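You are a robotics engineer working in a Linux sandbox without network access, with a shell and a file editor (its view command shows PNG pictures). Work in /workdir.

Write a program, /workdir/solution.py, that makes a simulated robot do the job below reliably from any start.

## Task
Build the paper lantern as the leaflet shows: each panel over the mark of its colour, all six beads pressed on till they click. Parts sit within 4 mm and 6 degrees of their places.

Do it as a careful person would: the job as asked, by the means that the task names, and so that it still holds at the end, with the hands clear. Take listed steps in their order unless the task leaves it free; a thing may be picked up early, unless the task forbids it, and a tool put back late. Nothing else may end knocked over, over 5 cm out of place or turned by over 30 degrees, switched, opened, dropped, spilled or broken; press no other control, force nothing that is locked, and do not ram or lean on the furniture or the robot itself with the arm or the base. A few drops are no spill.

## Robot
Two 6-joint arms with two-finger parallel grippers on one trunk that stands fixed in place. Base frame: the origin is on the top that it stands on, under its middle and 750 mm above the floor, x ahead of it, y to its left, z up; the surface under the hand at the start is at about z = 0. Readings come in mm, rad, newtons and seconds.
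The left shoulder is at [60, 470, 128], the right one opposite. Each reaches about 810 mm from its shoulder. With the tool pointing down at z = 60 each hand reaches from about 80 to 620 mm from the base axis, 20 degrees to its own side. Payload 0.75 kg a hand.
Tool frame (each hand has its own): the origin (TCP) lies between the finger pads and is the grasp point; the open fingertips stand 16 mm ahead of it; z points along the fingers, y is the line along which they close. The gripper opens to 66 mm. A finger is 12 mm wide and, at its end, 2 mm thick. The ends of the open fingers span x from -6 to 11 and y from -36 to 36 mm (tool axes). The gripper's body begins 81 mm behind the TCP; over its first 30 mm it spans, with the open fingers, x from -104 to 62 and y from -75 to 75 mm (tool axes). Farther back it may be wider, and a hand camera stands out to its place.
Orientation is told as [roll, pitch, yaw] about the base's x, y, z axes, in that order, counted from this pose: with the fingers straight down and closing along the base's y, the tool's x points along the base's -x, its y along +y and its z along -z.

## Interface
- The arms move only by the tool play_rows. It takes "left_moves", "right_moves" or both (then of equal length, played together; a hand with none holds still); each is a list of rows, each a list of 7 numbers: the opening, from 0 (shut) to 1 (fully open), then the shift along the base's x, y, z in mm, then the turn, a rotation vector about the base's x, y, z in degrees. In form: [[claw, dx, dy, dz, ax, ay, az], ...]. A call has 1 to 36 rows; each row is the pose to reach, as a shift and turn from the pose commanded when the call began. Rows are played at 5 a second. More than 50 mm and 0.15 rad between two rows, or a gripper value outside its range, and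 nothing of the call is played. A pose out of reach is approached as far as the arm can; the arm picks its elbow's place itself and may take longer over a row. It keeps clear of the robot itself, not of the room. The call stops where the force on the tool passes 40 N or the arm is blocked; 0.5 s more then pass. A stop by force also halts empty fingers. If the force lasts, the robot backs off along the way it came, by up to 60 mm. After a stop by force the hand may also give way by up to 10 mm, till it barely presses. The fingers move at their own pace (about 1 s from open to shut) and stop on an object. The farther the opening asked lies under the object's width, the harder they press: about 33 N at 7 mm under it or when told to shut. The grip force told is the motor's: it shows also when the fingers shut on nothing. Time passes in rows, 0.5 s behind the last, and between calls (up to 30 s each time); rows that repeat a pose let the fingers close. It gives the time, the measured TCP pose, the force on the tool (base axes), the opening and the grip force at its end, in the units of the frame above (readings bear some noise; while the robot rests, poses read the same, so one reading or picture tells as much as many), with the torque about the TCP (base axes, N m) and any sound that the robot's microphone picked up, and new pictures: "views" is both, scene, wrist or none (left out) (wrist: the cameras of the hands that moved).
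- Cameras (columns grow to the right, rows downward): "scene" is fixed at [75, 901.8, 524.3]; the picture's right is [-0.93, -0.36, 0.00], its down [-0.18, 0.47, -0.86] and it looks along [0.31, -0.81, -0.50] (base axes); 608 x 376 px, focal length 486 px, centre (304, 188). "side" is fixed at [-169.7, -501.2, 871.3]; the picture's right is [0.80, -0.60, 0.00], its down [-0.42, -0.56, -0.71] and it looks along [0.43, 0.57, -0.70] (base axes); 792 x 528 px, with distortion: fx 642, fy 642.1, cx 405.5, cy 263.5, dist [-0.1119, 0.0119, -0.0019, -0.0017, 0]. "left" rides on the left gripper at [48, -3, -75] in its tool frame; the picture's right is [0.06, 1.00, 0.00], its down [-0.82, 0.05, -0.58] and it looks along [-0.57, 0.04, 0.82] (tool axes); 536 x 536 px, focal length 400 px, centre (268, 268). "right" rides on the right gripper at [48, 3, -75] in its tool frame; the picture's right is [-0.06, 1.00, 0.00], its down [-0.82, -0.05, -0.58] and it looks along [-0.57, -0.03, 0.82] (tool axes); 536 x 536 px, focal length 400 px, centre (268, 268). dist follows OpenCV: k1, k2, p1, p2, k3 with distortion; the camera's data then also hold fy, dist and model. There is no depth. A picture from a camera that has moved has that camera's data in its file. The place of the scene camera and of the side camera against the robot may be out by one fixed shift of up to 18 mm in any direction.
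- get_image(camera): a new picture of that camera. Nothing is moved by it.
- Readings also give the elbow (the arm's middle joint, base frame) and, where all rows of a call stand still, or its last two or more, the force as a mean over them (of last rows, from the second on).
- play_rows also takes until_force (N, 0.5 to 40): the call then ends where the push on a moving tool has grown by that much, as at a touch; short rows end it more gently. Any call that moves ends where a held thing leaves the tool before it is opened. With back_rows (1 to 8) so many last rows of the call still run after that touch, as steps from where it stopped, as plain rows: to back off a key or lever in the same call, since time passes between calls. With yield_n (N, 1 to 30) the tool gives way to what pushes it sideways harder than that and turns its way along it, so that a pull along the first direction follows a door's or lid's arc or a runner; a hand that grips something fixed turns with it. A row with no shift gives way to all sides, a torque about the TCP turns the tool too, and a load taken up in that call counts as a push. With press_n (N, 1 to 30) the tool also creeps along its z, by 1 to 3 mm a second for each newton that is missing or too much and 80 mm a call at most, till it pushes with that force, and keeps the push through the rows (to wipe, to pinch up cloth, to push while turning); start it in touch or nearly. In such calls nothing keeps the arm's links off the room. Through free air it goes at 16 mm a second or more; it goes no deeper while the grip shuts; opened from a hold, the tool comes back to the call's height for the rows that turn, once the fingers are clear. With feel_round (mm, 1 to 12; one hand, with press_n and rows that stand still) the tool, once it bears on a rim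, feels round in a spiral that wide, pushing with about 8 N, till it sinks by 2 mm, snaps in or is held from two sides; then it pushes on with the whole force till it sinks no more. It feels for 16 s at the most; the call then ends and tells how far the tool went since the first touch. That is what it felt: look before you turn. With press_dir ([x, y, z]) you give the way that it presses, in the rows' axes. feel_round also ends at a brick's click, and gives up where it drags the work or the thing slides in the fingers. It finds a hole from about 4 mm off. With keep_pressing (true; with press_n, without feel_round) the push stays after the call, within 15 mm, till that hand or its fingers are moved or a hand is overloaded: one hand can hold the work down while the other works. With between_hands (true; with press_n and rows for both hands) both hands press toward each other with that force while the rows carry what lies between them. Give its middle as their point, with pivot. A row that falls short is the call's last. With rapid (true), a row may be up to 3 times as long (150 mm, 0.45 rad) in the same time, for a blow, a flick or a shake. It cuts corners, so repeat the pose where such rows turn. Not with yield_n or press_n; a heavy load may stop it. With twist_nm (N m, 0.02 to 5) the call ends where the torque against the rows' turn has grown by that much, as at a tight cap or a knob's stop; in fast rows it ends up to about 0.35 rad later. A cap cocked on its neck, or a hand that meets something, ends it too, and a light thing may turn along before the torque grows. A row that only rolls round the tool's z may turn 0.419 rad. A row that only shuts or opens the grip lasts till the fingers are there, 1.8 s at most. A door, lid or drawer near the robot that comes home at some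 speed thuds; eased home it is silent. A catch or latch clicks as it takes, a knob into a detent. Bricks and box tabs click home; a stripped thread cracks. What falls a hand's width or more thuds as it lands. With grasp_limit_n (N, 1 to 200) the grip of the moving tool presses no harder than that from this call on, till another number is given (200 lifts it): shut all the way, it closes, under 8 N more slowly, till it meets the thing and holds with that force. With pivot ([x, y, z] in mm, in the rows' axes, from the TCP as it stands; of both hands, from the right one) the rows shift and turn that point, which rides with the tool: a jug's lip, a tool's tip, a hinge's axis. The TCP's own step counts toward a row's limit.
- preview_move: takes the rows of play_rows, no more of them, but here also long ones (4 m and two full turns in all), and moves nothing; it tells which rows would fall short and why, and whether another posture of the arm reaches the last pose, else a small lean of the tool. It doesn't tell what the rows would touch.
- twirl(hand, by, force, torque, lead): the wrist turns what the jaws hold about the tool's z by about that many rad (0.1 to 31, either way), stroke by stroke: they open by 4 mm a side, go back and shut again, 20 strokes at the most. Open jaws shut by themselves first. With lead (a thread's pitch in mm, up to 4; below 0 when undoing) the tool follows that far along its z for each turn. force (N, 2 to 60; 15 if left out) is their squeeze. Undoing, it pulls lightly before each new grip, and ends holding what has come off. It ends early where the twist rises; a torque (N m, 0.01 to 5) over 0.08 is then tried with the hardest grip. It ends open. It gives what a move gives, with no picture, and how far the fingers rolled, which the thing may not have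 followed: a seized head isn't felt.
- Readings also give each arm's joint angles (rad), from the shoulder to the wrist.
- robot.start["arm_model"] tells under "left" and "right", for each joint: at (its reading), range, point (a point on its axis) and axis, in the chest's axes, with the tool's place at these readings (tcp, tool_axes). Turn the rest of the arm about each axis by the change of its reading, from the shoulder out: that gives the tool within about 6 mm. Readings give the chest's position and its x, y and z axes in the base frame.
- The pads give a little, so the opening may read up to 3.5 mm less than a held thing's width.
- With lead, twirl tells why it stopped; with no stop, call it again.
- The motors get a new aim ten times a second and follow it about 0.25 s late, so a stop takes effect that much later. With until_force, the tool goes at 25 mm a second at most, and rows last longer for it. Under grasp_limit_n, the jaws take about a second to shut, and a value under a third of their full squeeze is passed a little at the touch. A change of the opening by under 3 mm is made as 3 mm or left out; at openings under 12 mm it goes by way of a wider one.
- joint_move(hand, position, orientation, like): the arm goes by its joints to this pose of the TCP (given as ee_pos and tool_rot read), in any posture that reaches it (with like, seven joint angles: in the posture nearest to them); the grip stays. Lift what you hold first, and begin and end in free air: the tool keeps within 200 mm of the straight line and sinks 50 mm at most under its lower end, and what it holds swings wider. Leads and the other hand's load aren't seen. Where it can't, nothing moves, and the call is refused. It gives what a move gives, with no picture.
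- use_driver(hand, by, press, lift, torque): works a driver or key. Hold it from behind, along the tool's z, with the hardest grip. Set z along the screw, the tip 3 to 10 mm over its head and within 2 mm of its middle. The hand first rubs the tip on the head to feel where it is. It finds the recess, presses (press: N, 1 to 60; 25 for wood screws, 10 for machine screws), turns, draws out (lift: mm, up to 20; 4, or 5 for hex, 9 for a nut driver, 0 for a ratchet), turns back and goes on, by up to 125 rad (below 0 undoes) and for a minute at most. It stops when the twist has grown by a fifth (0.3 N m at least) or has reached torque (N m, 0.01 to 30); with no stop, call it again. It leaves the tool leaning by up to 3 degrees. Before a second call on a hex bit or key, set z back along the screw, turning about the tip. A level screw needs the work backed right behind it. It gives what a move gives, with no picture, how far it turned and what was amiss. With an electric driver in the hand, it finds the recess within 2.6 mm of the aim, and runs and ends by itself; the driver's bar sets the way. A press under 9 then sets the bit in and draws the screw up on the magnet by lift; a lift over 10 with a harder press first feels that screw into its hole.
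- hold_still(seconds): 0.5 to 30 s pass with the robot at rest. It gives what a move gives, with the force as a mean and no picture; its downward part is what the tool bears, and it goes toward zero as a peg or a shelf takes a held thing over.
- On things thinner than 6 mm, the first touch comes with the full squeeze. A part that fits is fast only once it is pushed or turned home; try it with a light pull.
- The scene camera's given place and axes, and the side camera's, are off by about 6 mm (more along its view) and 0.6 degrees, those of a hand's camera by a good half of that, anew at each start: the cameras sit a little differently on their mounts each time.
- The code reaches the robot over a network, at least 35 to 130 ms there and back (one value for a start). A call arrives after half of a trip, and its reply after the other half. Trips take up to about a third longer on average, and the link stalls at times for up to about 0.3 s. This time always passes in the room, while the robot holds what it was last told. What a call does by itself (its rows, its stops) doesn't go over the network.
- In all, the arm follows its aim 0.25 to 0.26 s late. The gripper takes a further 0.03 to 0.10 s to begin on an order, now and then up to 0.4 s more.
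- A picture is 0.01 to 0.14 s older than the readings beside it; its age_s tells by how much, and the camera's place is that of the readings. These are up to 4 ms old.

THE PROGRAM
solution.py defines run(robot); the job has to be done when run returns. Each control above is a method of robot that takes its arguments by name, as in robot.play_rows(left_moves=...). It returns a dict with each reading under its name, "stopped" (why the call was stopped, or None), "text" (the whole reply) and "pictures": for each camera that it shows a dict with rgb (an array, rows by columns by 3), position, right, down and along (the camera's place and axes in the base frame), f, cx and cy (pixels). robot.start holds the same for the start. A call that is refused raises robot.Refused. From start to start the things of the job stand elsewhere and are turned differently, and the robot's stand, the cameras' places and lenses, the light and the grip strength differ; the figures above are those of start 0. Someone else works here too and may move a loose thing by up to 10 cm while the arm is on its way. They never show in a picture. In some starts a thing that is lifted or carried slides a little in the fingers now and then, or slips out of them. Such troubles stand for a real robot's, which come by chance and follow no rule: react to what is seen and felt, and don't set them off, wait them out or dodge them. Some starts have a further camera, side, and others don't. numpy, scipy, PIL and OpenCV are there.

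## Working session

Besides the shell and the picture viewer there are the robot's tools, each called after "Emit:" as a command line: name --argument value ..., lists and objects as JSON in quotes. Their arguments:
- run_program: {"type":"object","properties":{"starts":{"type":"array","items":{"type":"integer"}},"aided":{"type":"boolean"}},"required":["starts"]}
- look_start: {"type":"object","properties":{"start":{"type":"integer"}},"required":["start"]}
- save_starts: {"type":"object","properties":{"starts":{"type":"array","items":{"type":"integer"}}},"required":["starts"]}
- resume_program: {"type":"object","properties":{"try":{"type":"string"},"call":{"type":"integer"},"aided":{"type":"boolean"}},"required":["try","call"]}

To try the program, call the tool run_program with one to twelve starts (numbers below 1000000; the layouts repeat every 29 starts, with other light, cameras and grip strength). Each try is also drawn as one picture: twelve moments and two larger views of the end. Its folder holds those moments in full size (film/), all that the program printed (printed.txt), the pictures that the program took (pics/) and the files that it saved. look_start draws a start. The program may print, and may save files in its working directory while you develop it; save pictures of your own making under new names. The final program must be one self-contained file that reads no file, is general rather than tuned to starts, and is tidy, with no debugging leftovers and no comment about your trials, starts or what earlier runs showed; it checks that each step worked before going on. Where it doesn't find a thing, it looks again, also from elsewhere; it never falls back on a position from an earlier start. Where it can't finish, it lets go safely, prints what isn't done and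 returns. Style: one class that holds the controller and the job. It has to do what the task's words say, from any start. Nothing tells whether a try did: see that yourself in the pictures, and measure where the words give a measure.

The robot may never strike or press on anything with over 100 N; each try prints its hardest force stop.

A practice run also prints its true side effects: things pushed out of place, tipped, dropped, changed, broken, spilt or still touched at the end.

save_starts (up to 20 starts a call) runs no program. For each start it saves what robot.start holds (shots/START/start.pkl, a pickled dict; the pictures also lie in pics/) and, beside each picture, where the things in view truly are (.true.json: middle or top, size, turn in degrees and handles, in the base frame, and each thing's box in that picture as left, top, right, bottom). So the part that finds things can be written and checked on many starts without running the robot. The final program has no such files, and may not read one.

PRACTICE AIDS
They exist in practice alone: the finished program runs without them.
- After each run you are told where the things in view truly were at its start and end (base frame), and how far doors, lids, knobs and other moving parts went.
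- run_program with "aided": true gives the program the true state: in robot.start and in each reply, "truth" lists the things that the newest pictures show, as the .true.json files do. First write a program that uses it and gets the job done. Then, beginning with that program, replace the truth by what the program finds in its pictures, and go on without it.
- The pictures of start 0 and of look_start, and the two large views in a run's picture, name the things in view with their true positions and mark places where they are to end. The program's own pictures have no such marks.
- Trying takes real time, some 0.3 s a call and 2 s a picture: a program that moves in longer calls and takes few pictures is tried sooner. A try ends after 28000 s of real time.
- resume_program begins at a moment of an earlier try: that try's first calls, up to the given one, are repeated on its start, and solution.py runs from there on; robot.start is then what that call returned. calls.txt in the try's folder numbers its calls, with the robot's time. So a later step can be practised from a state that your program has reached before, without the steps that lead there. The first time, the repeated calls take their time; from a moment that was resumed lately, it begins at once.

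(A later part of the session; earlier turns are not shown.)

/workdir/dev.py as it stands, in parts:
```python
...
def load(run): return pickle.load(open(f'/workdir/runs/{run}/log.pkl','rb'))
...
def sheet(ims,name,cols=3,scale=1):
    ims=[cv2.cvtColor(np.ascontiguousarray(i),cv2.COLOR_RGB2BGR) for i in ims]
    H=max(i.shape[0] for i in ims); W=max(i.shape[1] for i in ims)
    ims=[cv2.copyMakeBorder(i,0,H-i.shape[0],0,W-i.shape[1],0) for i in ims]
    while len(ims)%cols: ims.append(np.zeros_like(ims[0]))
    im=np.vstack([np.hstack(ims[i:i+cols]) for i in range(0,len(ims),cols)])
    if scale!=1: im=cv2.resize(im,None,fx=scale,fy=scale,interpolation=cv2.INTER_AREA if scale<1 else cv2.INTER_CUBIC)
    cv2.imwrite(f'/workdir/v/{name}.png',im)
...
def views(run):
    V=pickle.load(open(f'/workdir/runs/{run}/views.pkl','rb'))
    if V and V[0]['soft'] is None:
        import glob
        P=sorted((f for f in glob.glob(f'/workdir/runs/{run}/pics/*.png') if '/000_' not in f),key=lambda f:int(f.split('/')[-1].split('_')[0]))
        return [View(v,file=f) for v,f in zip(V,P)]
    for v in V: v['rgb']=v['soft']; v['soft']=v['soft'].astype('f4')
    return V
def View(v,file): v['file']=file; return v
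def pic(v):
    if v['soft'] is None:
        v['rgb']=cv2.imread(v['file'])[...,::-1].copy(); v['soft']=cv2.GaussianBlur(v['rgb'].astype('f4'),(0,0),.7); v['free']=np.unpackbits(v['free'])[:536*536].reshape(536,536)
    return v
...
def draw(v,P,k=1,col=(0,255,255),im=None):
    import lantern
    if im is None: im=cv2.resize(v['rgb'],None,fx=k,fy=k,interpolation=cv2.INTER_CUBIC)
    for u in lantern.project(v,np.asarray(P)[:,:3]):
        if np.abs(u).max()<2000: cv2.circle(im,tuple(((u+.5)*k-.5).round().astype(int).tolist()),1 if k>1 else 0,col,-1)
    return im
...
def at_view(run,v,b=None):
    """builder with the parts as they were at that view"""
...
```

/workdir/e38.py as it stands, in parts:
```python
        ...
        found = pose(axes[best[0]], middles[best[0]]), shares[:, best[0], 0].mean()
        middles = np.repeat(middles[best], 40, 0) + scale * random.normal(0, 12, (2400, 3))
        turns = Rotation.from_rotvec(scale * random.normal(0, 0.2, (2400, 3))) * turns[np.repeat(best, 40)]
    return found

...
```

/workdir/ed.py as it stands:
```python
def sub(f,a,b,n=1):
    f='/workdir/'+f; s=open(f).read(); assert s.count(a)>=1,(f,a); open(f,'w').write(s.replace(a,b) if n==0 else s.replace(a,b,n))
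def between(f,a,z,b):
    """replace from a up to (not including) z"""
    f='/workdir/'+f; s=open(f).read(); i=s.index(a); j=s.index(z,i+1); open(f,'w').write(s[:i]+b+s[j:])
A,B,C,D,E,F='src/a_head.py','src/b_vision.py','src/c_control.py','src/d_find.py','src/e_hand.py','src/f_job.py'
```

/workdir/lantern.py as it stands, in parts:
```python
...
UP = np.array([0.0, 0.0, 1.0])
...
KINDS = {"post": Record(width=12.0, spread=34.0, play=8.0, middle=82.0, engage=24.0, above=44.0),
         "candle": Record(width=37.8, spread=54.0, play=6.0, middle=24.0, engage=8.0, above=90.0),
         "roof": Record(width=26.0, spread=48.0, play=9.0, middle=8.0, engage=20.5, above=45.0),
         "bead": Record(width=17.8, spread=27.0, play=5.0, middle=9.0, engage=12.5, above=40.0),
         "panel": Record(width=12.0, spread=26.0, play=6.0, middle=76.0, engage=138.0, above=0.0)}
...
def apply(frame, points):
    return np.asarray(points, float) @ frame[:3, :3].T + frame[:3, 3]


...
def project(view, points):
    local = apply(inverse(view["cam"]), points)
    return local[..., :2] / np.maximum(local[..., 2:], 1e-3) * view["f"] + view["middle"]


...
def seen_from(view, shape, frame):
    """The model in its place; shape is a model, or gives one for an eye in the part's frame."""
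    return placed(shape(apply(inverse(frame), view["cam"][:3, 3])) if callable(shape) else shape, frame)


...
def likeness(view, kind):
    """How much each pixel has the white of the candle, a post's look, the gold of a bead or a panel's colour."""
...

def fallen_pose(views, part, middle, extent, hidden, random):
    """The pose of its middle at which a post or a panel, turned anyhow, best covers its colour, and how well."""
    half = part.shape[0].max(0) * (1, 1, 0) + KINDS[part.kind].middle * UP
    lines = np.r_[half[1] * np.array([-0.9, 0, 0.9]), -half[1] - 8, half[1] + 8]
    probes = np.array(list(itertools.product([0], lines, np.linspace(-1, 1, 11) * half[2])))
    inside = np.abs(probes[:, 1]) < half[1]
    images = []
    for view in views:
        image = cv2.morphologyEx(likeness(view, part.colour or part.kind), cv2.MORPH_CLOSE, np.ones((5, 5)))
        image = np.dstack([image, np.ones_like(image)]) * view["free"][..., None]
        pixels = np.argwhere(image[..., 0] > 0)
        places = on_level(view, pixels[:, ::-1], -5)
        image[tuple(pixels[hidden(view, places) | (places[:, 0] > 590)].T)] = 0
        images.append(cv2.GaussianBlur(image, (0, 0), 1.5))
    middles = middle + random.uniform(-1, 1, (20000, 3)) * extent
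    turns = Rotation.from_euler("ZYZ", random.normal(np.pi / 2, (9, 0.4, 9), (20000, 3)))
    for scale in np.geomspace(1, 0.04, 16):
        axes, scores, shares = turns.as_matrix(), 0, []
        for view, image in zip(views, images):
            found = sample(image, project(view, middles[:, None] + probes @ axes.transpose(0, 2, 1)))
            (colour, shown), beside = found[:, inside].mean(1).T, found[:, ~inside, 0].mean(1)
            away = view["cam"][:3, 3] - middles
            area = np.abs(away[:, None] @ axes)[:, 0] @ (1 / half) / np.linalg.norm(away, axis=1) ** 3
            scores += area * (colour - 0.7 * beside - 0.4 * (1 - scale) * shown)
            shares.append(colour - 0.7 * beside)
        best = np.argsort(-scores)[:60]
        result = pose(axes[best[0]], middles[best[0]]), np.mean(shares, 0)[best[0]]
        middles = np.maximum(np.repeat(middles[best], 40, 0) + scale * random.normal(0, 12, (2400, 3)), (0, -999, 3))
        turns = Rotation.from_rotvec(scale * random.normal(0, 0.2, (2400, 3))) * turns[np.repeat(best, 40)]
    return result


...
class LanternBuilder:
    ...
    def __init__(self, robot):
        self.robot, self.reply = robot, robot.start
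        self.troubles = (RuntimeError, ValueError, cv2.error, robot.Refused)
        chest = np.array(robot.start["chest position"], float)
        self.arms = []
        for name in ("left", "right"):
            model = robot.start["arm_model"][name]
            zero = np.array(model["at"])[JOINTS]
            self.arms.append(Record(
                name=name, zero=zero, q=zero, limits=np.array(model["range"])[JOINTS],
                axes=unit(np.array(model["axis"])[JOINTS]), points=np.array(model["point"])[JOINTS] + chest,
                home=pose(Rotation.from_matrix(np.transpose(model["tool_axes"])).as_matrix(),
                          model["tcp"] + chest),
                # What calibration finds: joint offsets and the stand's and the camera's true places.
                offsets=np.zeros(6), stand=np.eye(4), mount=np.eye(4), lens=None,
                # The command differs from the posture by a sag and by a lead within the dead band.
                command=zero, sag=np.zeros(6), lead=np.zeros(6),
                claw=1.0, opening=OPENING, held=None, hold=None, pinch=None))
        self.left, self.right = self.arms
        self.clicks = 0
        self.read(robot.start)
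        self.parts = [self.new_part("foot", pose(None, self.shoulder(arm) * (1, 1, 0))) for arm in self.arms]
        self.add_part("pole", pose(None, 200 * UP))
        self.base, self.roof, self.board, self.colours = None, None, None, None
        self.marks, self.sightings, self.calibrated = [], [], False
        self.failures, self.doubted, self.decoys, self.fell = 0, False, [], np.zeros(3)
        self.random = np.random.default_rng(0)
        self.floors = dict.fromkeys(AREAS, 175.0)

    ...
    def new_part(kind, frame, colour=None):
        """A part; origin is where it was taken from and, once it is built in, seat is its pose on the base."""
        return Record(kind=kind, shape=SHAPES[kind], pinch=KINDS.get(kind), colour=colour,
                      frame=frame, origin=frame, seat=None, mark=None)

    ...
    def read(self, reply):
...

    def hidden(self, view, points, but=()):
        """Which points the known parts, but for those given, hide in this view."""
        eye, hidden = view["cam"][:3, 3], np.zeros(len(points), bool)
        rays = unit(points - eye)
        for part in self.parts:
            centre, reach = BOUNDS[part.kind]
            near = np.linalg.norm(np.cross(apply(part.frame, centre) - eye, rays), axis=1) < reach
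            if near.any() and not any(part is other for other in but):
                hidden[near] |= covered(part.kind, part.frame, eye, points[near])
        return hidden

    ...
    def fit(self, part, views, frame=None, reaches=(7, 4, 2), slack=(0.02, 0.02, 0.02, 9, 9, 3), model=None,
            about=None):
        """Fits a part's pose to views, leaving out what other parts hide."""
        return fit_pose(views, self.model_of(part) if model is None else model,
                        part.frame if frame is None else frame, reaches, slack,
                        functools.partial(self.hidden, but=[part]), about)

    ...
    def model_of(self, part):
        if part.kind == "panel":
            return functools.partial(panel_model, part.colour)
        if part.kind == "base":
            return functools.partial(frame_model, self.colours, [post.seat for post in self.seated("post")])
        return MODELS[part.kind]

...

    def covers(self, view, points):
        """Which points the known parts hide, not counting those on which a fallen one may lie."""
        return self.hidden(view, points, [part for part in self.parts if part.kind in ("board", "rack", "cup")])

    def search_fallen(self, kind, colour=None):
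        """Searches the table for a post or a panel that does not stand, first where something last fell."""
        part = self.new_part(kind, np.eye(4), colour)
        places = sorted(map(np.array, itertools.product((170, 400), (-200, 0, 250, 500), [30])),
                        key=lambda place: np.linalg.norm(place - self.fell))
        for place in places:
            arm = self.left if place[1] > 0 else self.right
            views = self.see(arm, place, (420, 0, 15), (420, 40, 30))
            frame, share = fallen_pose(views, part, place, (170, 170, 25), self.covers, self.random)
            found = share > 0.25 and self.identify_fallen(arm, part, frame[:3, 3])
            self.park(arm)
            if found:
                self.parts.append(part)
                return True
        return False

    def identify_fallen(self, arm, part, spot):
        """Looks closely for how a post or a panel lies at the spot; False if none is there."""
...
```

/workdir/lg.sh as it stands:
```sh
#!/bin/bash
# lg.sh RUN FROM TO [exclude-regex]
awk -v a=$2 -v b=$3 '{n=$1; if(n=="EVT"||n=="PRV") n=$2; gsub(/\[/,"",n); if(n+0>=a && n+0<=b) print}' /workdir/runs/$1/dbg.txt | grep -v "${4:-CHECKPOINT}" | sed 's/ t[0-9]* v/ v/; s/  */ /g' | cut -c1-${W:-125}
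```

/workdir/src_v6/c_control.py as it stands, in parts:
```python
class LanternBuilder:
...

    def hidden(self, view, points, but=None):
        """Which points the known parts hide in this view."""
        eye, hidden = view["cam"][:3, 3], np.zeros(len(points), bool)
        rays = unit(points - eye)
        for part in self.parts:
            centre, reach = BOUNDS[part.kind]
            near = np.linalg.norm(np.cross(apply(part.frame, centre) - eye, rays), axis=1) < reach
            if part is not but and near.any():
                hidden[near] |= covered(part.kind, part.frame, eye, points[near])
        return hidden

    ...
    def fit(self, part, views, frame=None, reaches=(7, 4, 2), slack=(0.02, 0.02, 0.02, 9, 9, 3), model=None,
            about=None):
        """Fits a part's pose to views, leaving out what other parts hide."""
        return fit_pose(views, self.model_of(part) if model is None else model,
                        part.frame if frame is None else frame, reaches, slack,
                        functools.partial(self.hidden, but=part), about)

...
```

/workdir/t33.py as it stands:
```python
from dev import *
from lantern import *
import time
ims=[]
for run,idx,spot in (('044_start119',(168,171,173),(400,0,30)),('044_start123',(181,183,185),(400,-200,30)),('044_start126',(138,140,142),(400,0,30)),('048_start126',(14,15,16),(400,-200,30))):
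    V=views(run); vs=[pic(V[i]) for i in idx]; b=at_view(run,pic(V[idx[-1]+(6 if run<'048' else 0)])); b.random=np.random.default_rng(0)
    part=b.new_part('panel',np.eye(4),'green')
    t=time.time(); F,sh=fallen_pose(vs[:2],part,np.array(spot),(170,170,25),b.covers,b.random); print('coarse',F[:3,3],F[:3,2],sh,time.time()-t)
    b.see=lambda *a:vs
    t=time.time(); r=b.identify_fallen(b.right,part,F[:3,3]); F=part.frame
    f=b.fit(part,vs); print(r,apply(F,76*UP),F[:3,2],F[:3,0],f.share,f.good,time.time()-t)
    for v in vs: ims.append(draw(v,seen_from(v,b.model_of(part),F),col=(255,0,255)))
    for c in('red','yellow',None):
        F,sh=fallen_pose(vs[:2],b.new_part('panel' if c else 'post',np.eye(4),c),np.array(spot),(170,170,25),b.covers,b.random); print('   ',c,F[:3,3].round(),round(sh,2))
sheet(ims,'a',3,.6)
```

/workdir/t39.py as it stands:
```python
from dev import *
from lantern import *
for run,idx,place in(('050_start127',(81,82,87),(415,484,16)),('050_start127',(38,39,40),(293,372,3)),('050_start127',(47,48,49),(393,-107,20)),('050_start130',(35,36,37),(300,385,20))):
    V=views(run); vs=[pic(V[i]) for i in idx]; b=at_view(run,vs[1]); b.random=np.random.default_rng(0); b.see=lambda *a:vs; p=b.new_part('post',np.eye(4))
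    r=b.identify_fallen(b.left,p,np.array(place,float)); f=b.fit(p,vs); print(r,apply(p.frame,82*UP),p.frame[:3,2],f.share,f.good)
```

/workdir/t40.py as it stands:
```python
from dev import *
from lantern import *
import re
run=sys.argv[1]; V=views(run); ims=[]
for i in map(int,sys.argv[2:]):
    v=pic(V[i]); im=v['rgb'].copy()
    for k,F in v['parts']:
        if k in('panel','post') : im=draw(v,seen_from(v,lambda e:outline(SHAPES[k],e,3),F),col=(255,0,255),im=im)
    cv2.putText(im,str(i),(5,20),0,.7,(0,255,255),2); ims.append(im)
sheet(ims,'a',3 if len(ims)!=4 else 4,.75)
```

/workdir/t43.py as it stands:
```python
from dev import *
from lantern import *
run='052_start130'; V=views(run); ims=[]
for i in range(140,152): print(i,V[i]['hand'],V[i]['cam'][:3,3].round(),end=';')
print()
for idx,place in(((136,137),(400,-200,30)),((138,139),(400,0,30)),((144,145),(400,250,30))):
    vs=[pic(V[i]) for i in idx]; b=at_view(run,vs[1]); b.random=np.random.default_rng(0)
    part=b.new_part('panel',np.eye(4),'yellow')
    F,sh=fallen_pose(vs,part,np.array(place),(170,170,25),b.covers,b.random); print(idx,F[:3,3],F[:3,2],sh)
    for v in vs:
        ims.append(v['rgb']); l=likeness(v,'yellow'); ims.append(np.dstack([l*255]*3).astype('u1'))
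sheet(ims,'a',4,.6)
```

```bash
cd /workdir; W=200 ./lg.sh 054_start127 570 2000 'CHECKPOINT\|settle\|PRV\|  fit\|glide\|grip.*-> [26][56]\|check_hold\|verify\|hold panel\|grip.*-> 1[01]\|slide lag.*open 2\|locate hand_over' | head -70
```

```text
[578 v0] plan right panel [483. -41. 7.] score -5.0 lean 50 cpu 0.1
[578 v0] plan left panel [483. -41. 7.] score -1.9 lean 50 cpu 0.1
[580 v1] locate take panel 1 share 0.60 good 46 [-0.5 0.1 -0.1] [-0.4 -1.9 0.1]
[587 v1] LET FALL panel [486. -36. 103.] tilt 1
[589 v1] grip right 0 -> 0.0 26.0
[589 v1] TROUBLE the panel has slipped out of the fingers check_grip:998 < follow:1008 < travel:1023 < go:1028 < hand_over:1932 < set_panel:1854 < build:2034
[634 v20] identify_fallen right [496. -48. 68.] False [557. -27. 63.] [ 0.84 -0.01 0.54] [([544.0, -36.0, 78.0], -90.0, 58)]
[663 v31] TROUBLE no panel found find:1752 < take_panel:1880 < set_panel:1850 < build:2034
[702 v48] identify_fallen right [484. -77. 84.] False [545. -1. 45.] [-0.42 -0.82 0.39] [([544.0, -36.0, 78.0], -90.0, 58)]
[713 v53] identify_fallen right [497. -48. 68.] False [557. -27. 62.] [ 0.84 -0.01 0.54] [([544.0, -36.0, 78.0], -90.0, 58)]
[742 v64] TROUBLE no panel found find:1752 < take_panel:1880 < set_panel:1850 < build:2034
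[786 v82] identify_fallen right [491. -76. 111.] False [557. -27. 63.] [ 0.85 -0. 0.53] [([544.0, -36.0, 78.0], -90.0, 58)]
[797 v87] identify_fallen right [503. -48. 79.] False [557. -27. 62.] [ 0.85 -0. 0.53] [([544.0, -36.0, 78.0], -90.0, 58)]
[826 v98] TROUBLE no panel found find:1752 < take_panel:1880 < set_panel:1850 < build:2034
[865 v115] identify_fallen right [517. -85. 85.] False [ 507. -123. 84.] [0.01 0. 1. ] []
[876 v120] identify_fallen right [524. -93. 56.] True [ 488. -131. 84.] [0.02 0. 1. ] []
[887 v125] identify_fallen right [503. -58. 80.] False [557. -27. 63.] [ 0.84 -0.01 0.54] [([544.0, -36.0, 78.0], -90.0, 58)]
[898 v130] identify_fallen right [497. -48. 69.] False [557. -27. 63.] [ 0.84 -0.01 0.54] [([544.0, -36.0, 78.0], -90.0, 58)]
[909 v135] identify_fallen left [449. 24. 95.] False [535. -19. 99.] [ 0.85 -0.01 0.52] [([544.0, -36.0, 78.0], -90.0, 58)]
[933 v144] TROUBLE no panel found find:1752 < take_panel:1880 < set_panel:1850 < build:2034
[977 v163] identify_fallen right [496. -49. 69.] False [557. -27. 63.] [ 0.84 -0.01 0.54] [([544.0, -36.0, 78.0], -90.0, 58)]
[1006 v174] TROUBLE no panel found find:1752 < take_panel:1880 < set_panel:1850 < build:2034
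[1045 v191] identify_fallen right [504. -57. 76.] False [557. -26. 62.] [ 0.85 -0.01 0.53] [([544.0, -36.0, 78.0], -90.0, 58)]
[1056 v196] identify_fallen right [504. -48. 78.] False [557. -27. 63.] [ 0.84 -0.01 0.54] [([544.0, -36.0, 78.0], -90.0, 58)]
[1085 v207] TROUBLE no panel found find:1752 < take_panel:1880 < set_panel:1850 < build:2034
[1124 v224] identify_fallen right [505. -58. 80.] False [546. -26. 61.] [-0.85 0.01 -0.53] [([544.0, -36.0, 78.0], -90.0, 58)]
[1135 v229] identify_fallen right [502. -49. 80.] False [557. -27. 63.] [ 0.85 -0.01 0.53] [([544.0, -36.0, 78.0], -90.0, 58)]
[1146 v234] identify_fallen left [469. 25. 111.] False [538. -22. 99.] [ 0.86 -0.02 0.52] [([544.0, -36.0, 78.0], -90.0, 58)]
[1170 v243] TROUBLE no panel found find:1752 < take_panel:1880 < set_panel:1850 < build:2034
```

```bash
cd /workdir && python3 t40.py 054_start127 15 16 17 18 19 132; python3 - <<'E'
import json,glob
for n in (11,14,0,5):
  for f in glob.glob(f'/workdir/shots/{n}/pics/*.true.json'):
    for t in json.load(open(f))['things']:
        if 'leaf' in t['name'] or 'lantern' not in t['name'] and 'post' not in t['name'] and 'bead' not in t['name'] and 'candle' not in t['name']: print(n,t)
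E
```

```text
(no output)
```

View /workdir/v/a.png

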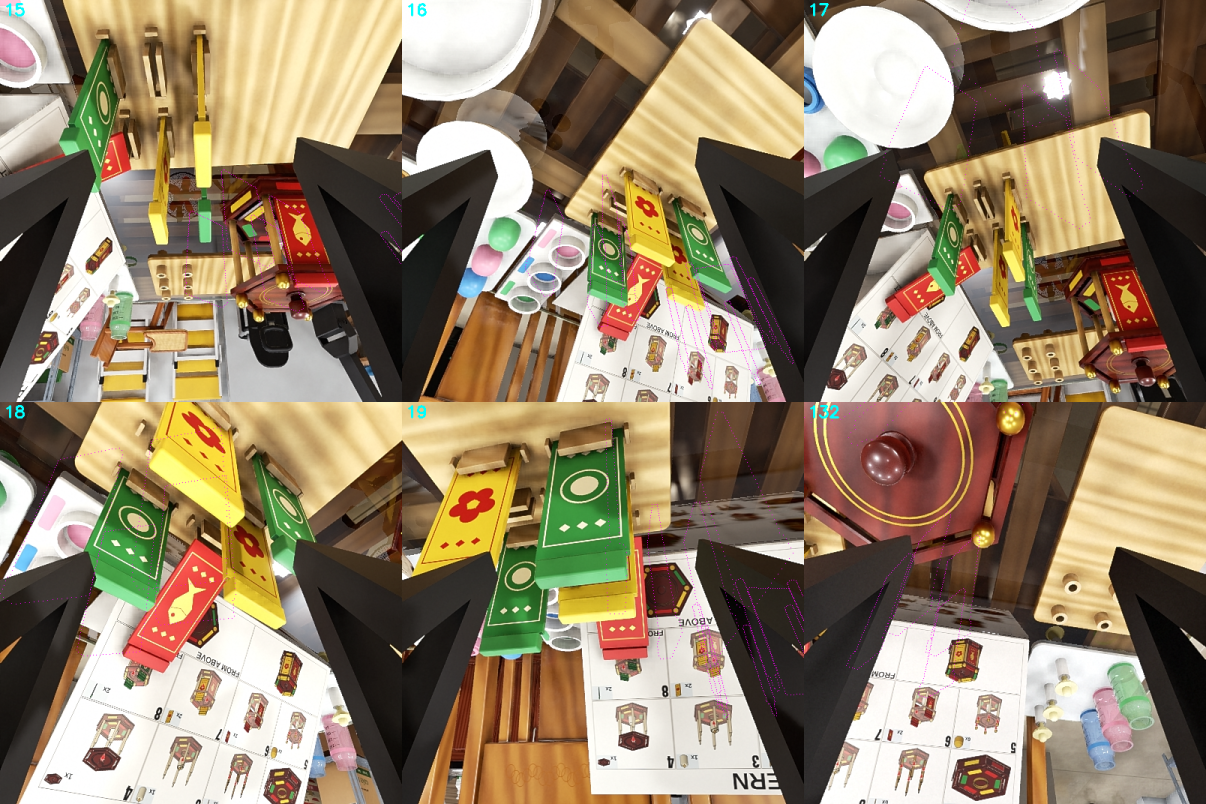

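```bash
cd /workdir && cat > e44.py <<'E'
from ed import *
sub(C,'''    def hidden(self, view, points, but=()):
        """Which points the known parts, but for those given, hide in this view."""''','''    def hidden(self, view, points, but=None):
        """Which points the known parts hide in this view."""''')
sub(C,'''            if near.any() and not any(part is other for other in but):''','''            if part is not but and near.any():''')
sub(C,'but=[part]','but=part')
between(D,'    def covers(','    def search_fallen(','')
sub(D,'self.covers','self.parts',0)
between(B,'def fallen_pose(','    middles = middle + random','''def evidence(view, part, known):
    """Two layers: how much each pixel looks like the part, and whether the known parts let it tell."""
    like = cv2.morphologyEx(likeness(view, part.colour or part.kind), cv2.MORPH_CLOSE, np.ones((5, 5)))
    telling = view["free"].copy()
    for other in (other for other in known if other.kind in (*KINDS, "base")):
        cover = np.zeros_like(telling)
        for piece in other.shape:
            pixels = project(view, apply(other.frame, piece)).clip(-5000, 5000)
            cv2.fillConvexPoly(cover, cv2.convexHull(pixels.astype(np.int32)), 1)
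        unlike = other.seat is None and other.colour not in (None, part.colour)
        telling[cv2.dilate(cover, np.ones((5, 5))) > unlike * 2 * like] = 0
    return cv2.GaussianBlur(np.dstack([like * telling, telling]).astype(np.float32), (0, 0), 1.5)


def fallen_pose(views, part, middle, extent, known, random):
    """The pose of its middle at which a post or a panel, turned anyhow, best covers its colour, and how well."""
    half = part.shape[0].max(0) * (1, 1, 0) + KINDS[part.kind].middle * UP
    lines = np.r_[half[1] * np.array([-0.9, 0, 0.9]), -half[1] - 8, half[1] + 8]
    probes = np.array(list(itertools.product([0], lines, np.linspace(-1, 1, 11) * half[2])))
    inside = np.abs(probes[:, 1]) < half[1]
    images = [evidence(view, part, known) for view in views]
''')
sub(B,'''        middles = np.maximum(np.repeat(middles[best], 40, 0) + scale * random.normal(0, 12, (2400, 3)), (0, -999, 3))
''','''        middles = np.repeat(middles[best], 40, 0) + scale * random.normal(0, 12, (2400, 3))
        middles = middles.clip((0, -400, 3), (570, 800, 110))
''')
E
python3 e44.py && python3 build.py && sed -i 's/b\.covers/b.parts/g' t33.py t39.py t43.py && cat > t45.py <<'E'
from dev import *
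from lantern import *
run='054_start127'; V=views(run); ims=[]
print([(i,V[i]['hand'],V[i]['cam'][:3,3].round().tolist()) for i in range(12,22)])
for idx,place in(((13,14),(400,0,30)),((15,16),(400,0,30)),((16,17),(400,-200,30))):
    vs=[pic(V[i]) for i in idx]; b=at_view(run,vs[1]); b.random=np.random.default_rng(0)
    part=b.new_part('panel',np.eye(4),'red')
    F,sh=fallen_pose(vs,part,np.array(place),(170,170,25),b.parts,b.random); print(idx,F[:3,3],F[:3,2],sh)
vs=[pic(V[i]) for i in (17,18,19)]; b.see=lambda *a:vs
r=b.identify_fallen(b.right,part,F[:3,3]); F=part.frame; f=b.fit(part,vs); print(r,apply(F,76*UP),F[:3,2],F[:3,0],f.share,f.good)
for v in vs: ims.append(draw(v,seen_from(v,b.model_of(part),F),k=2,col=(0,0,255)))
sheet(ims,'a',3,.45)
E
python3 t45.py; python3 t33.py; python3 t39.py; python3 t43.py | tail -3
```

```text
[(12, 'right', [318.0, -254.0, 325.0]), (13, 'right', [268.0, -160.0, 390.0]), (14, 'right', [408.0, -296.0, 319.0]), (15, 'right', [227.0, -320.0, 391.0]), (16, 'right', [343.0, -401.0, 390.0]), (17, 'right', [341.0, -182.0, 308.0]), (18, 'right', [254.0, -10.0, 268.0]), (19, 'right', [502.0, -289.0, 267.0]), (20, 'left', [218.0, 353.0, 395.0]), (21, 'left', [194.0, 206.0, 392.0])]
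(13, 14) [529.36  52.68  81.33] [ 0.04  0.17 -0.98] 0.33336657
(15, 16) [386.36 -39.43 104.12] [-0.4  -0.36 -0.85] 0.37358835
(16, 17) [379.81 -39.    93.14] [-0.33 -0.55  0.77] 0.24455407
False [456.67 -55.66 103.65] [ 0.21 -0.4   0.89] [-0.62  0.65  0.44] 0.1612289205050108 65.13648388402437
coarse [415.75  32.18   4.86] [-0.08  0.99 -0.07] 0.9013176 0.8654258251190186
True [414.37  30.62   8.71] [-0.1   0.99 -0.01] [0.07 0.02 1.  ] 0.5022928364617046 313.9330227885654 2.0221750736236572
    red [570.  17.  45.] 0.59
    yellow [568. -25.  14.] 0.19
    None [350. -57.  75.] 0.58
coarse [ 380.53 -198.9    37.53] [-0.56  0.8   0.22] 0.8848924 0.5718626976013184
True [ 378.04 -194.32   35.77] [ 0.55 -0.83  0.01] [-0.02 -0.02 -1.  ] 0.6160149772039669 386.2413907068873 1.4666743278503418
    red [567. -38.  45.] 0.3
    yellow [ 289. -184.    4.] 0.01
    None [ 419. -139.   58.] 0.64
coarse [375.58  40.11  17.92] [-0.07  0.98  0.21] 0.27346182 0.5579080581665039
True [368.67  13.39  42.71] [ 0.02  0.98 -0.2 ] [ 1.   -0.02  0.01] 0.4859743349163573 140.44658279082725 1.3145771026611328
    red [570.  23.  38.] 0.26
    yellow [523. 179.  89.] 0.13
    None [ 409. -122.   58.] 0.66
coarse [ 340.21 -176.91   17.9 ] [-0.43  0.89 -0.14] 0.87870425 0.5284552574157715
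True [ 338.38 -180.57   24.83] [ 0.5  -0.87  0.  ] [ 0.46  0.26 -0.85] 0.6305893689510175 397.90189180809205 1.5014629364013672
    red [570.  18.  42.] 0.49
    yellow [ 504. -166.   35.] 0.04
    None [ 368. -106.   37.] 0.65
True [419.78 488.47  15.25] [ 0.72  0.69 -0.05] 0.48385492395871793 130.64082946885384
False [291.9  377.36  43.91] [-0.37  0.79  0.48] 0.15093306880011986 55.54336931844411
False [393.3  -81.79  12.92] [-0.01  1.   -0.01] 0.34921060085690786 149.81134776761348
True [314.45 391.24  17.52] [ 0.92  0.38 -0.06] 0.4734360884244684 127.35430778618199
(136, 137) [ 350.1  -255.93    7.49] [-0.36 -0.93  0.03] 0.8836858
(138, 139) [ 371.97 -220.54    3.37] [ 0.59 -0.14 -0.79] 0.28302863
(144, 145) [565.71 213.23  62.36] [-0.74  0.17  0.65] 0.46041325
```

```bash
cd /workdir && cat > t46.py <<'E'
from dev import *
from lantern import *
run='054_start127'; V=views(run); ims=[]
b=at_view(run,pic(V[19])); part=b.new_part('panel',np.eye(4),'red')
print([(p.colour,p.frame[:3,3].round(),p.seat is None) for p in b.parts if p.kind=='panel'])
for i in (13,14,15,16,17,18):
    v=pic(V[i]); e=evidence(v,part,b.parts); ims.append(v['rgb']); ims.append((np.dstack([e[...,0],e[...,1]*.3,e[...,1]*.3])*255).astype('u1'))
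sheet(ims,'a',4,.55)
E
python3 t46.py
```

```text
[('red', array([250.,  73.,  23.]), False), ('yellow', array([436., -44.,   8.]), True), ('green', array([ 487., -131.,    7.]), True), ('yellow', array([ 395., -134.,    7.]), True), ('green', array([391., -45.,   7.]), True)]
```

View /workdir/v/a.png

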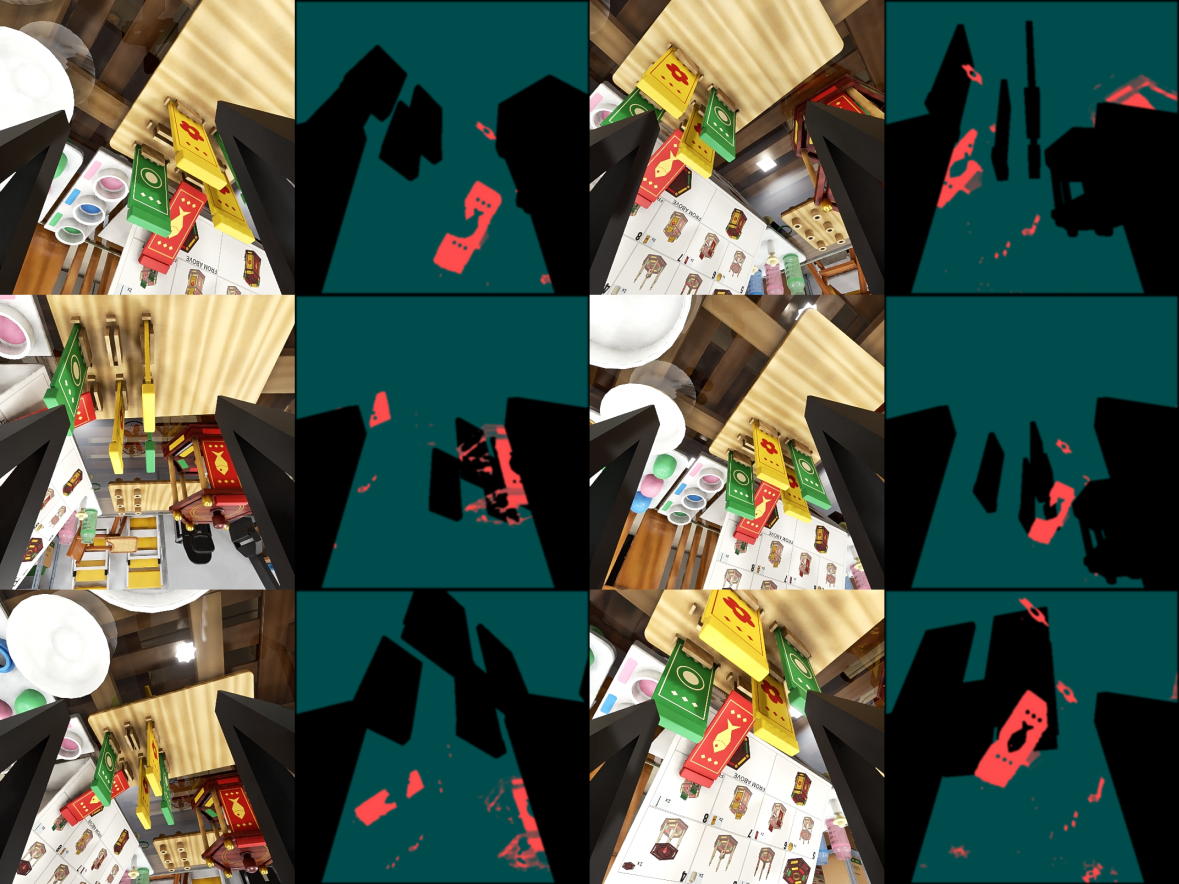

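```bash
cd /workdir && ls runs/054_start127/pics | head -8; ls runs/054_start127/pics/*.png | wc -l; ls runs/051_start126/pics | head -6; python3 -c "
import pickle;V=pickle.load(open('runs/054_start127/views.pkl','rb'));print(len(V),[(v['call'],v['hand']) for v in V[:5]])"; ls runs/054_start127/pics/*.png | tail -3
```

```text
1004_right.json
1004_right.png
1007_right.json
1007_right.png
1009_right.json
1009_right.png
1011_right.json
1011_right.png
244
1001_right.json
1001_right.png
1003_right.json
1003_right.png
1006_right.json
1006_right.png
243 [(580, 'right'), (596, 'right'), (598, 'right'), (600, 'right'), (602, 'right')]
runs/054_start127/pics/992_left.png
runs/054_start127/pics/994_left.png
runs/054_start127/pics/997_left.png
```

```bash
cd /workdir && python3 - <<'E'
s=open('dev.py').read()
s=s.replace("        return [View(v,file=f) for v,f in zip(V,P)]","        if len(P)>len(V) and int(P[0].split('/')[-1].split('_')[0])<V[0]['call']-1: P=P[1:]\n        return [View(v,file=f) for v,f in zip(V,P)]")
open('dev.py','w').write(s)
E
ls runs/054_start127/pics/*.png | sort -t/ -k4 -n | head -3; sed -i 's/for idx,place in(((13,14),(400,0,30)),((15,16),(400,0,30)),((16,17),(400,-200,30))):/for idx,place in(((13,14),(400,0,30)),((15,16),(400,-200,30))):/' t45.py; python3 t45.py; python3 t46.py >/dev/null
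```

```text
runs/054_start127/pics/631_left.png
runs/054_start127/pics/635_right.png
runs/054_start127/pics/652_right.png
[(12, 'right', [318.0, -254.0, 325.0]), (13, 'right', [268.0, -160.0, 390.0]), (14, 'right', [408.0, -296.0, 319.0]), (15, 'right', [227.0, -320.0, 391.0]), (16, 'right', [343.0, -401.0, 390.0]), (17, 'right', [341.0, -182.0, 308.0]), (18, 'right', [254.0, -10.0, 268.0]), (19, 'right', [502.0, -289.0, 267.0]), (20, 'left', [218.0, 353.0, 395.0]), (21, 'left', [194.0, 206.0, 392.0])]
(13, 14) [529.36  52.68  81.33] [ 0.04  0.17 -0.98] 0.33336657
(15, 16) [385.64 -41.14 105.52] [0.58 0.71 0.4 ] 0.3756218
False [460.23 -36.28 101.09] [ 0.19 -0.47  0.87] [ 0.29 -0.82 -0.5 ] 0.1972734772838232 59.97113709428225
```

View /workdir/v/a.png

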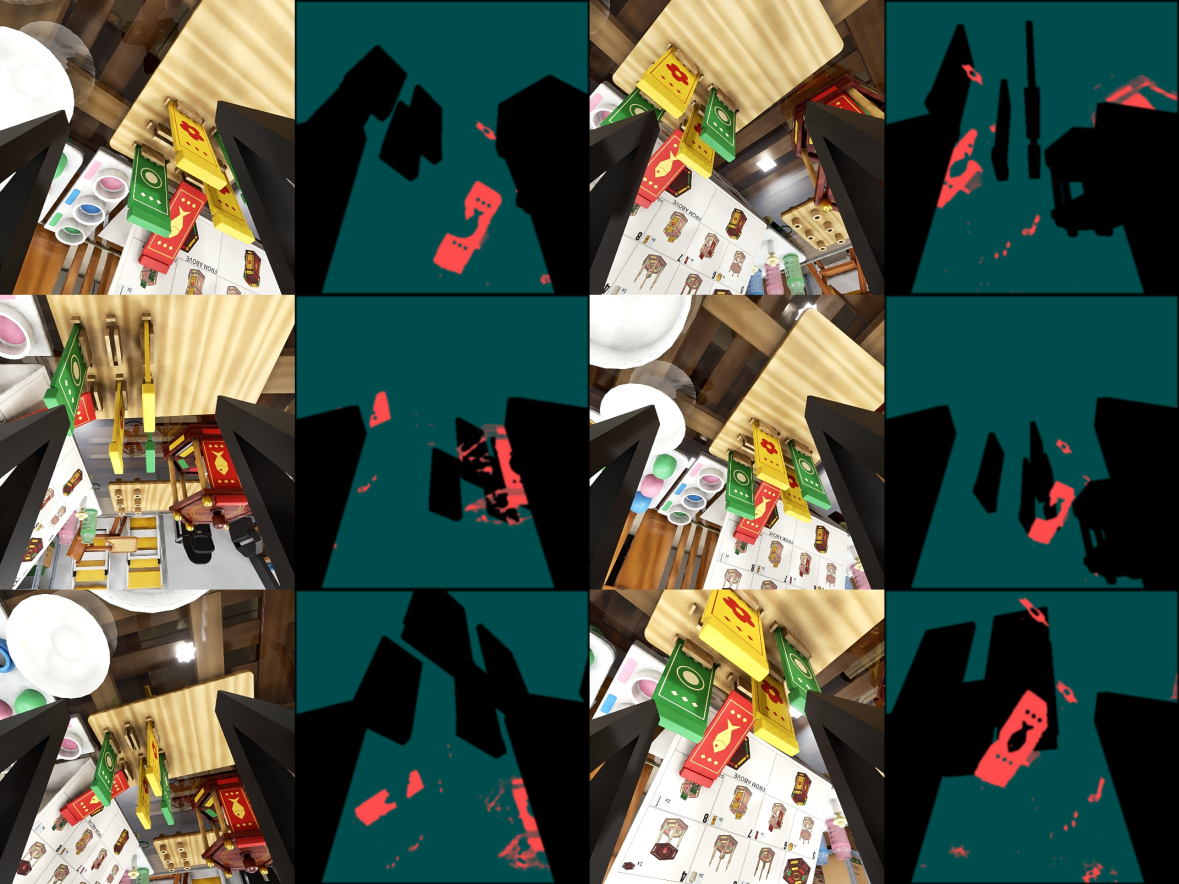

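```bash
cd /workdir && python3 - <<'E'
import glob,json,pickle
P=sorted(glob.glob('runs/054_start127/pics/*.png'),key=lambda f:int(f.split('/')[-1].split('_')[0]))
print([f.split('/')[-1] for f in P[:8]]); print(open(P[1][:-3]+'json').read()[:300])
V=pickle.load(open('runs/054_start127/views.pkl','rb')); print([(v['call'],v['cam'][:3,3].round()) for v in V[:4]])
E
```

```text
['631_left.png', '635_right.png', '652_right.png', '654_right.png', '656_right.png', '658_right.png', '660_right.png', '662_right.png']
{"position": [489.0, -123.6, 255.2], "right": [0.9938, -0.0049, -0.1111], "down": [-0.0287, -0.9767, -0.213], "along": [-0.1075, 0.2148, -0.9707], "f": 400.1, "cx": 268.0, "cy": 268.0, "age_s": 0.088}
[(580, array([ 495., -122.,  256.])), (596, array([ 348., -207.,  371.])), (598, array([ 310., -125.,  357.])), (600, array([ 401., -267.,  361.]))]
```

```bash
cd /workdir && sed -i 's/        if len(P)>len(V) and int.*/        if len(P)==len(V)+1: P=P[1:]/' dev.py && python3 t45.py && python3 t46.py >/dev/null
```

```text
[(12, 'right', [318.0, -254.0, 325.0]), (13, 'right', [268.0, -160.0, 390.0]), (14, 'right', [408.0, -296.0, 319.0]), (15, 'right', [227.0, -320.0, 391.0]), (16, 'right', [343.0, -401.0, 390.0]), (17, 'right', [341.0, -182.0, 308.0]), (18, 'right', [254.0, -10.0, 268.0]), (19, 'right', [502.0, -289.0, 267.0]), (20, 'left', [218.0, 353.0, 395.0]), (21, 'left', [194.0, 206.0, 392.0])]
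(13, 14) [547.39 -23.33  72.22] [-0.63 -0.07 -0.77] 0.27303535
(15, 16) [553.05 -32.68  74.56] [0.87 0.03 0.49] 0.60697794
True [538.09 -35.13  69.91] [-0.85  0.   -0.53] [-0.53  0.02  0.85] 0.7600119436597357 373.92587628058993
```

View /workdir/v/a.png

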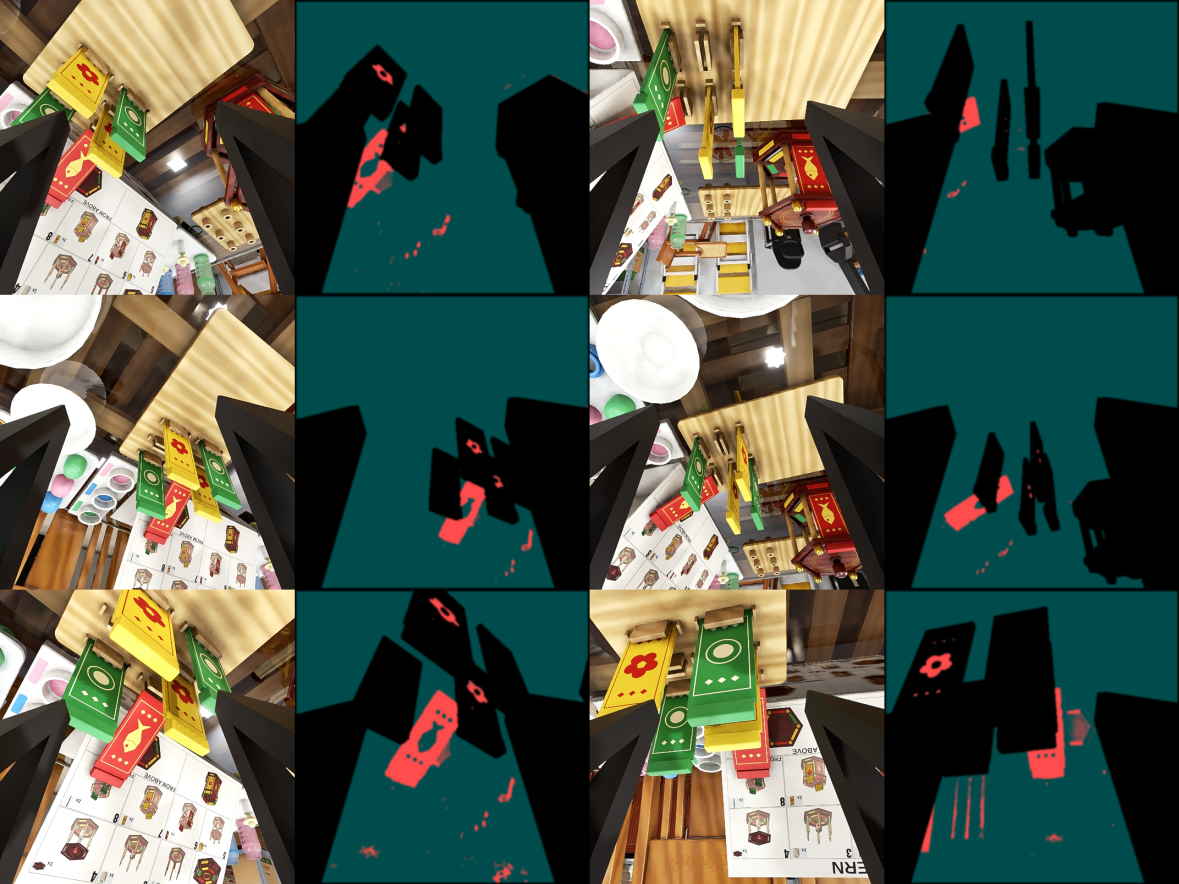

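```bash
cd /workdir && cat > t47.py <<'E'
from dev import *
from lantern import *
import lantern
ims=[]
for run,idx,col,spot,later in (('054_start127',(17,18,19),'red',(553,-32,74),19),('044_start119',(168,171,173),'green',(415,32,5),179),('044_start123',(181,183,185),'green',(380,-198,37),191),('044_start126',(138,140,142),'green',(375,20,30),148),('048_start126',(14,15,16),'green',(340,-177,18),16),('053_start130',(14,15,16),'yellow',(350,-256,7),16),('053_start130',(38,39,40),'green',(354,-109,37),40),('051_start126',(14,15,16),'green',(340,-179,31),16),('051_start126',(64,65,66),'green',(126,15,40),16),('051_start126',(97,98,99),'green',(90,-65,17),16)):
    V=views(run); vs=[pic(V[i]) for i in idx]; b=at_view(run,pic(V[later])); b.random=np.random.default_rng(0)
    part=b.new_part('panel',np.eye(4),col); fits=[]; fit0=b.fit
    def fit(*a,**k): f=fit0(*a,**k); fits.append(f); return f
    b.fit=fit; b.see=lambda *a:vs
    r=b.identify_fallen(b.right,part,np.array(spot,float)); z=part.frame[:3,2]
    t=[t for t in vs[-1]['truth'] if col in t['name'] and t.get('tilt',0)>10]
    print(run,r,apply(part.frame,76*UP).round(),z,[(q['centre'],q['tilt']) for q in t],'| best same %.2f flip %.2f'%tuple(max([f.share for f in fits if s*f.frame[:3,2]@z>0]+[0]) for s in (1,-1)))
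    if run[:3]=='054':
        for s in (1,-1):
            F=max([f for f in fits if s*f.frame[:3,2]@z>0],key=lambda f:f.share).frame
            for v in vs:
                M=seen_from(v,b.model_of(part),F); M=M[~b.hidden(v,M[:,:3])]; u=project(v,apply(F,76*UP)).astype(int)*3
                im=draw(v,M,k=3,col=(0,0,255)); ims.append(np.ascontiguousarray(im[max(u[1]-250,0):u[1]+250,max(u[0]-250,0):u[0]+250]))
sheet(ims,'a',3,.8)
E
python3 t47.py
```

```text
054_start127 True [549. -35.  77.] [ 0.85 -0.    0.53] [([544.0, -36.0, 78.0], 58)] | best same 0.76 flip 0.75
044_start119 True [414.  31.   9.] [-0.1   0.99 -0.01] [([413.0, 27.0, 8.0], 90)] | best same 0.51 flip 0.40
044_start123 True [ 378. -194.   36.] [ 0.56 -0.83  0.  ] [([377.0, -191.0, 39.0], 90)] | best same 0.63 flip 0.33
044_start126 False [372.  30.  48.] [-0.02 -0.98  0.17] [([374.0, 10.0, 42.0], 101)] | best same 0.23 flip 0.26
048_start126 True [ 338. -181.   25.] [ 0.5  -0.87  0.01] [([345.0, -183.0, 26.0], 90)] | best same 0.64 flip 0.49
053_start130 True [ 350. -258.    9.] [-0.35 -0.93 -0.03] [([348.0, -258.0, 9.0], 92)] | best same 0.60 flip 0.59
053_start130 True [ 349. -103.   31.] [ 0.75 -0.59  0.31] [([349.0, -104.0, 32.0], 73)] | best same 0.53 flip 0.40
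051_start126 True [ 341. -173.   26.] [ 0.15 -0.99  0.01] [([348.0, -176.0, 26.0], 90)] | best same 0.65 flip 0.50
051_start126 True [122.  51.   9.] [-0.73  0.68 -0.04] [([128.0, 48.0, 8.0], 92)] | best same 0.54 flip 0.37
051_start126 True [ 95. -58.   9.] [-1.   -0.08 -0.03] [([128.0, 48.0, 8.0], 92), ([101.0, -62.0, 8.0], 92)] | best same 0.66 flip 0.48
```

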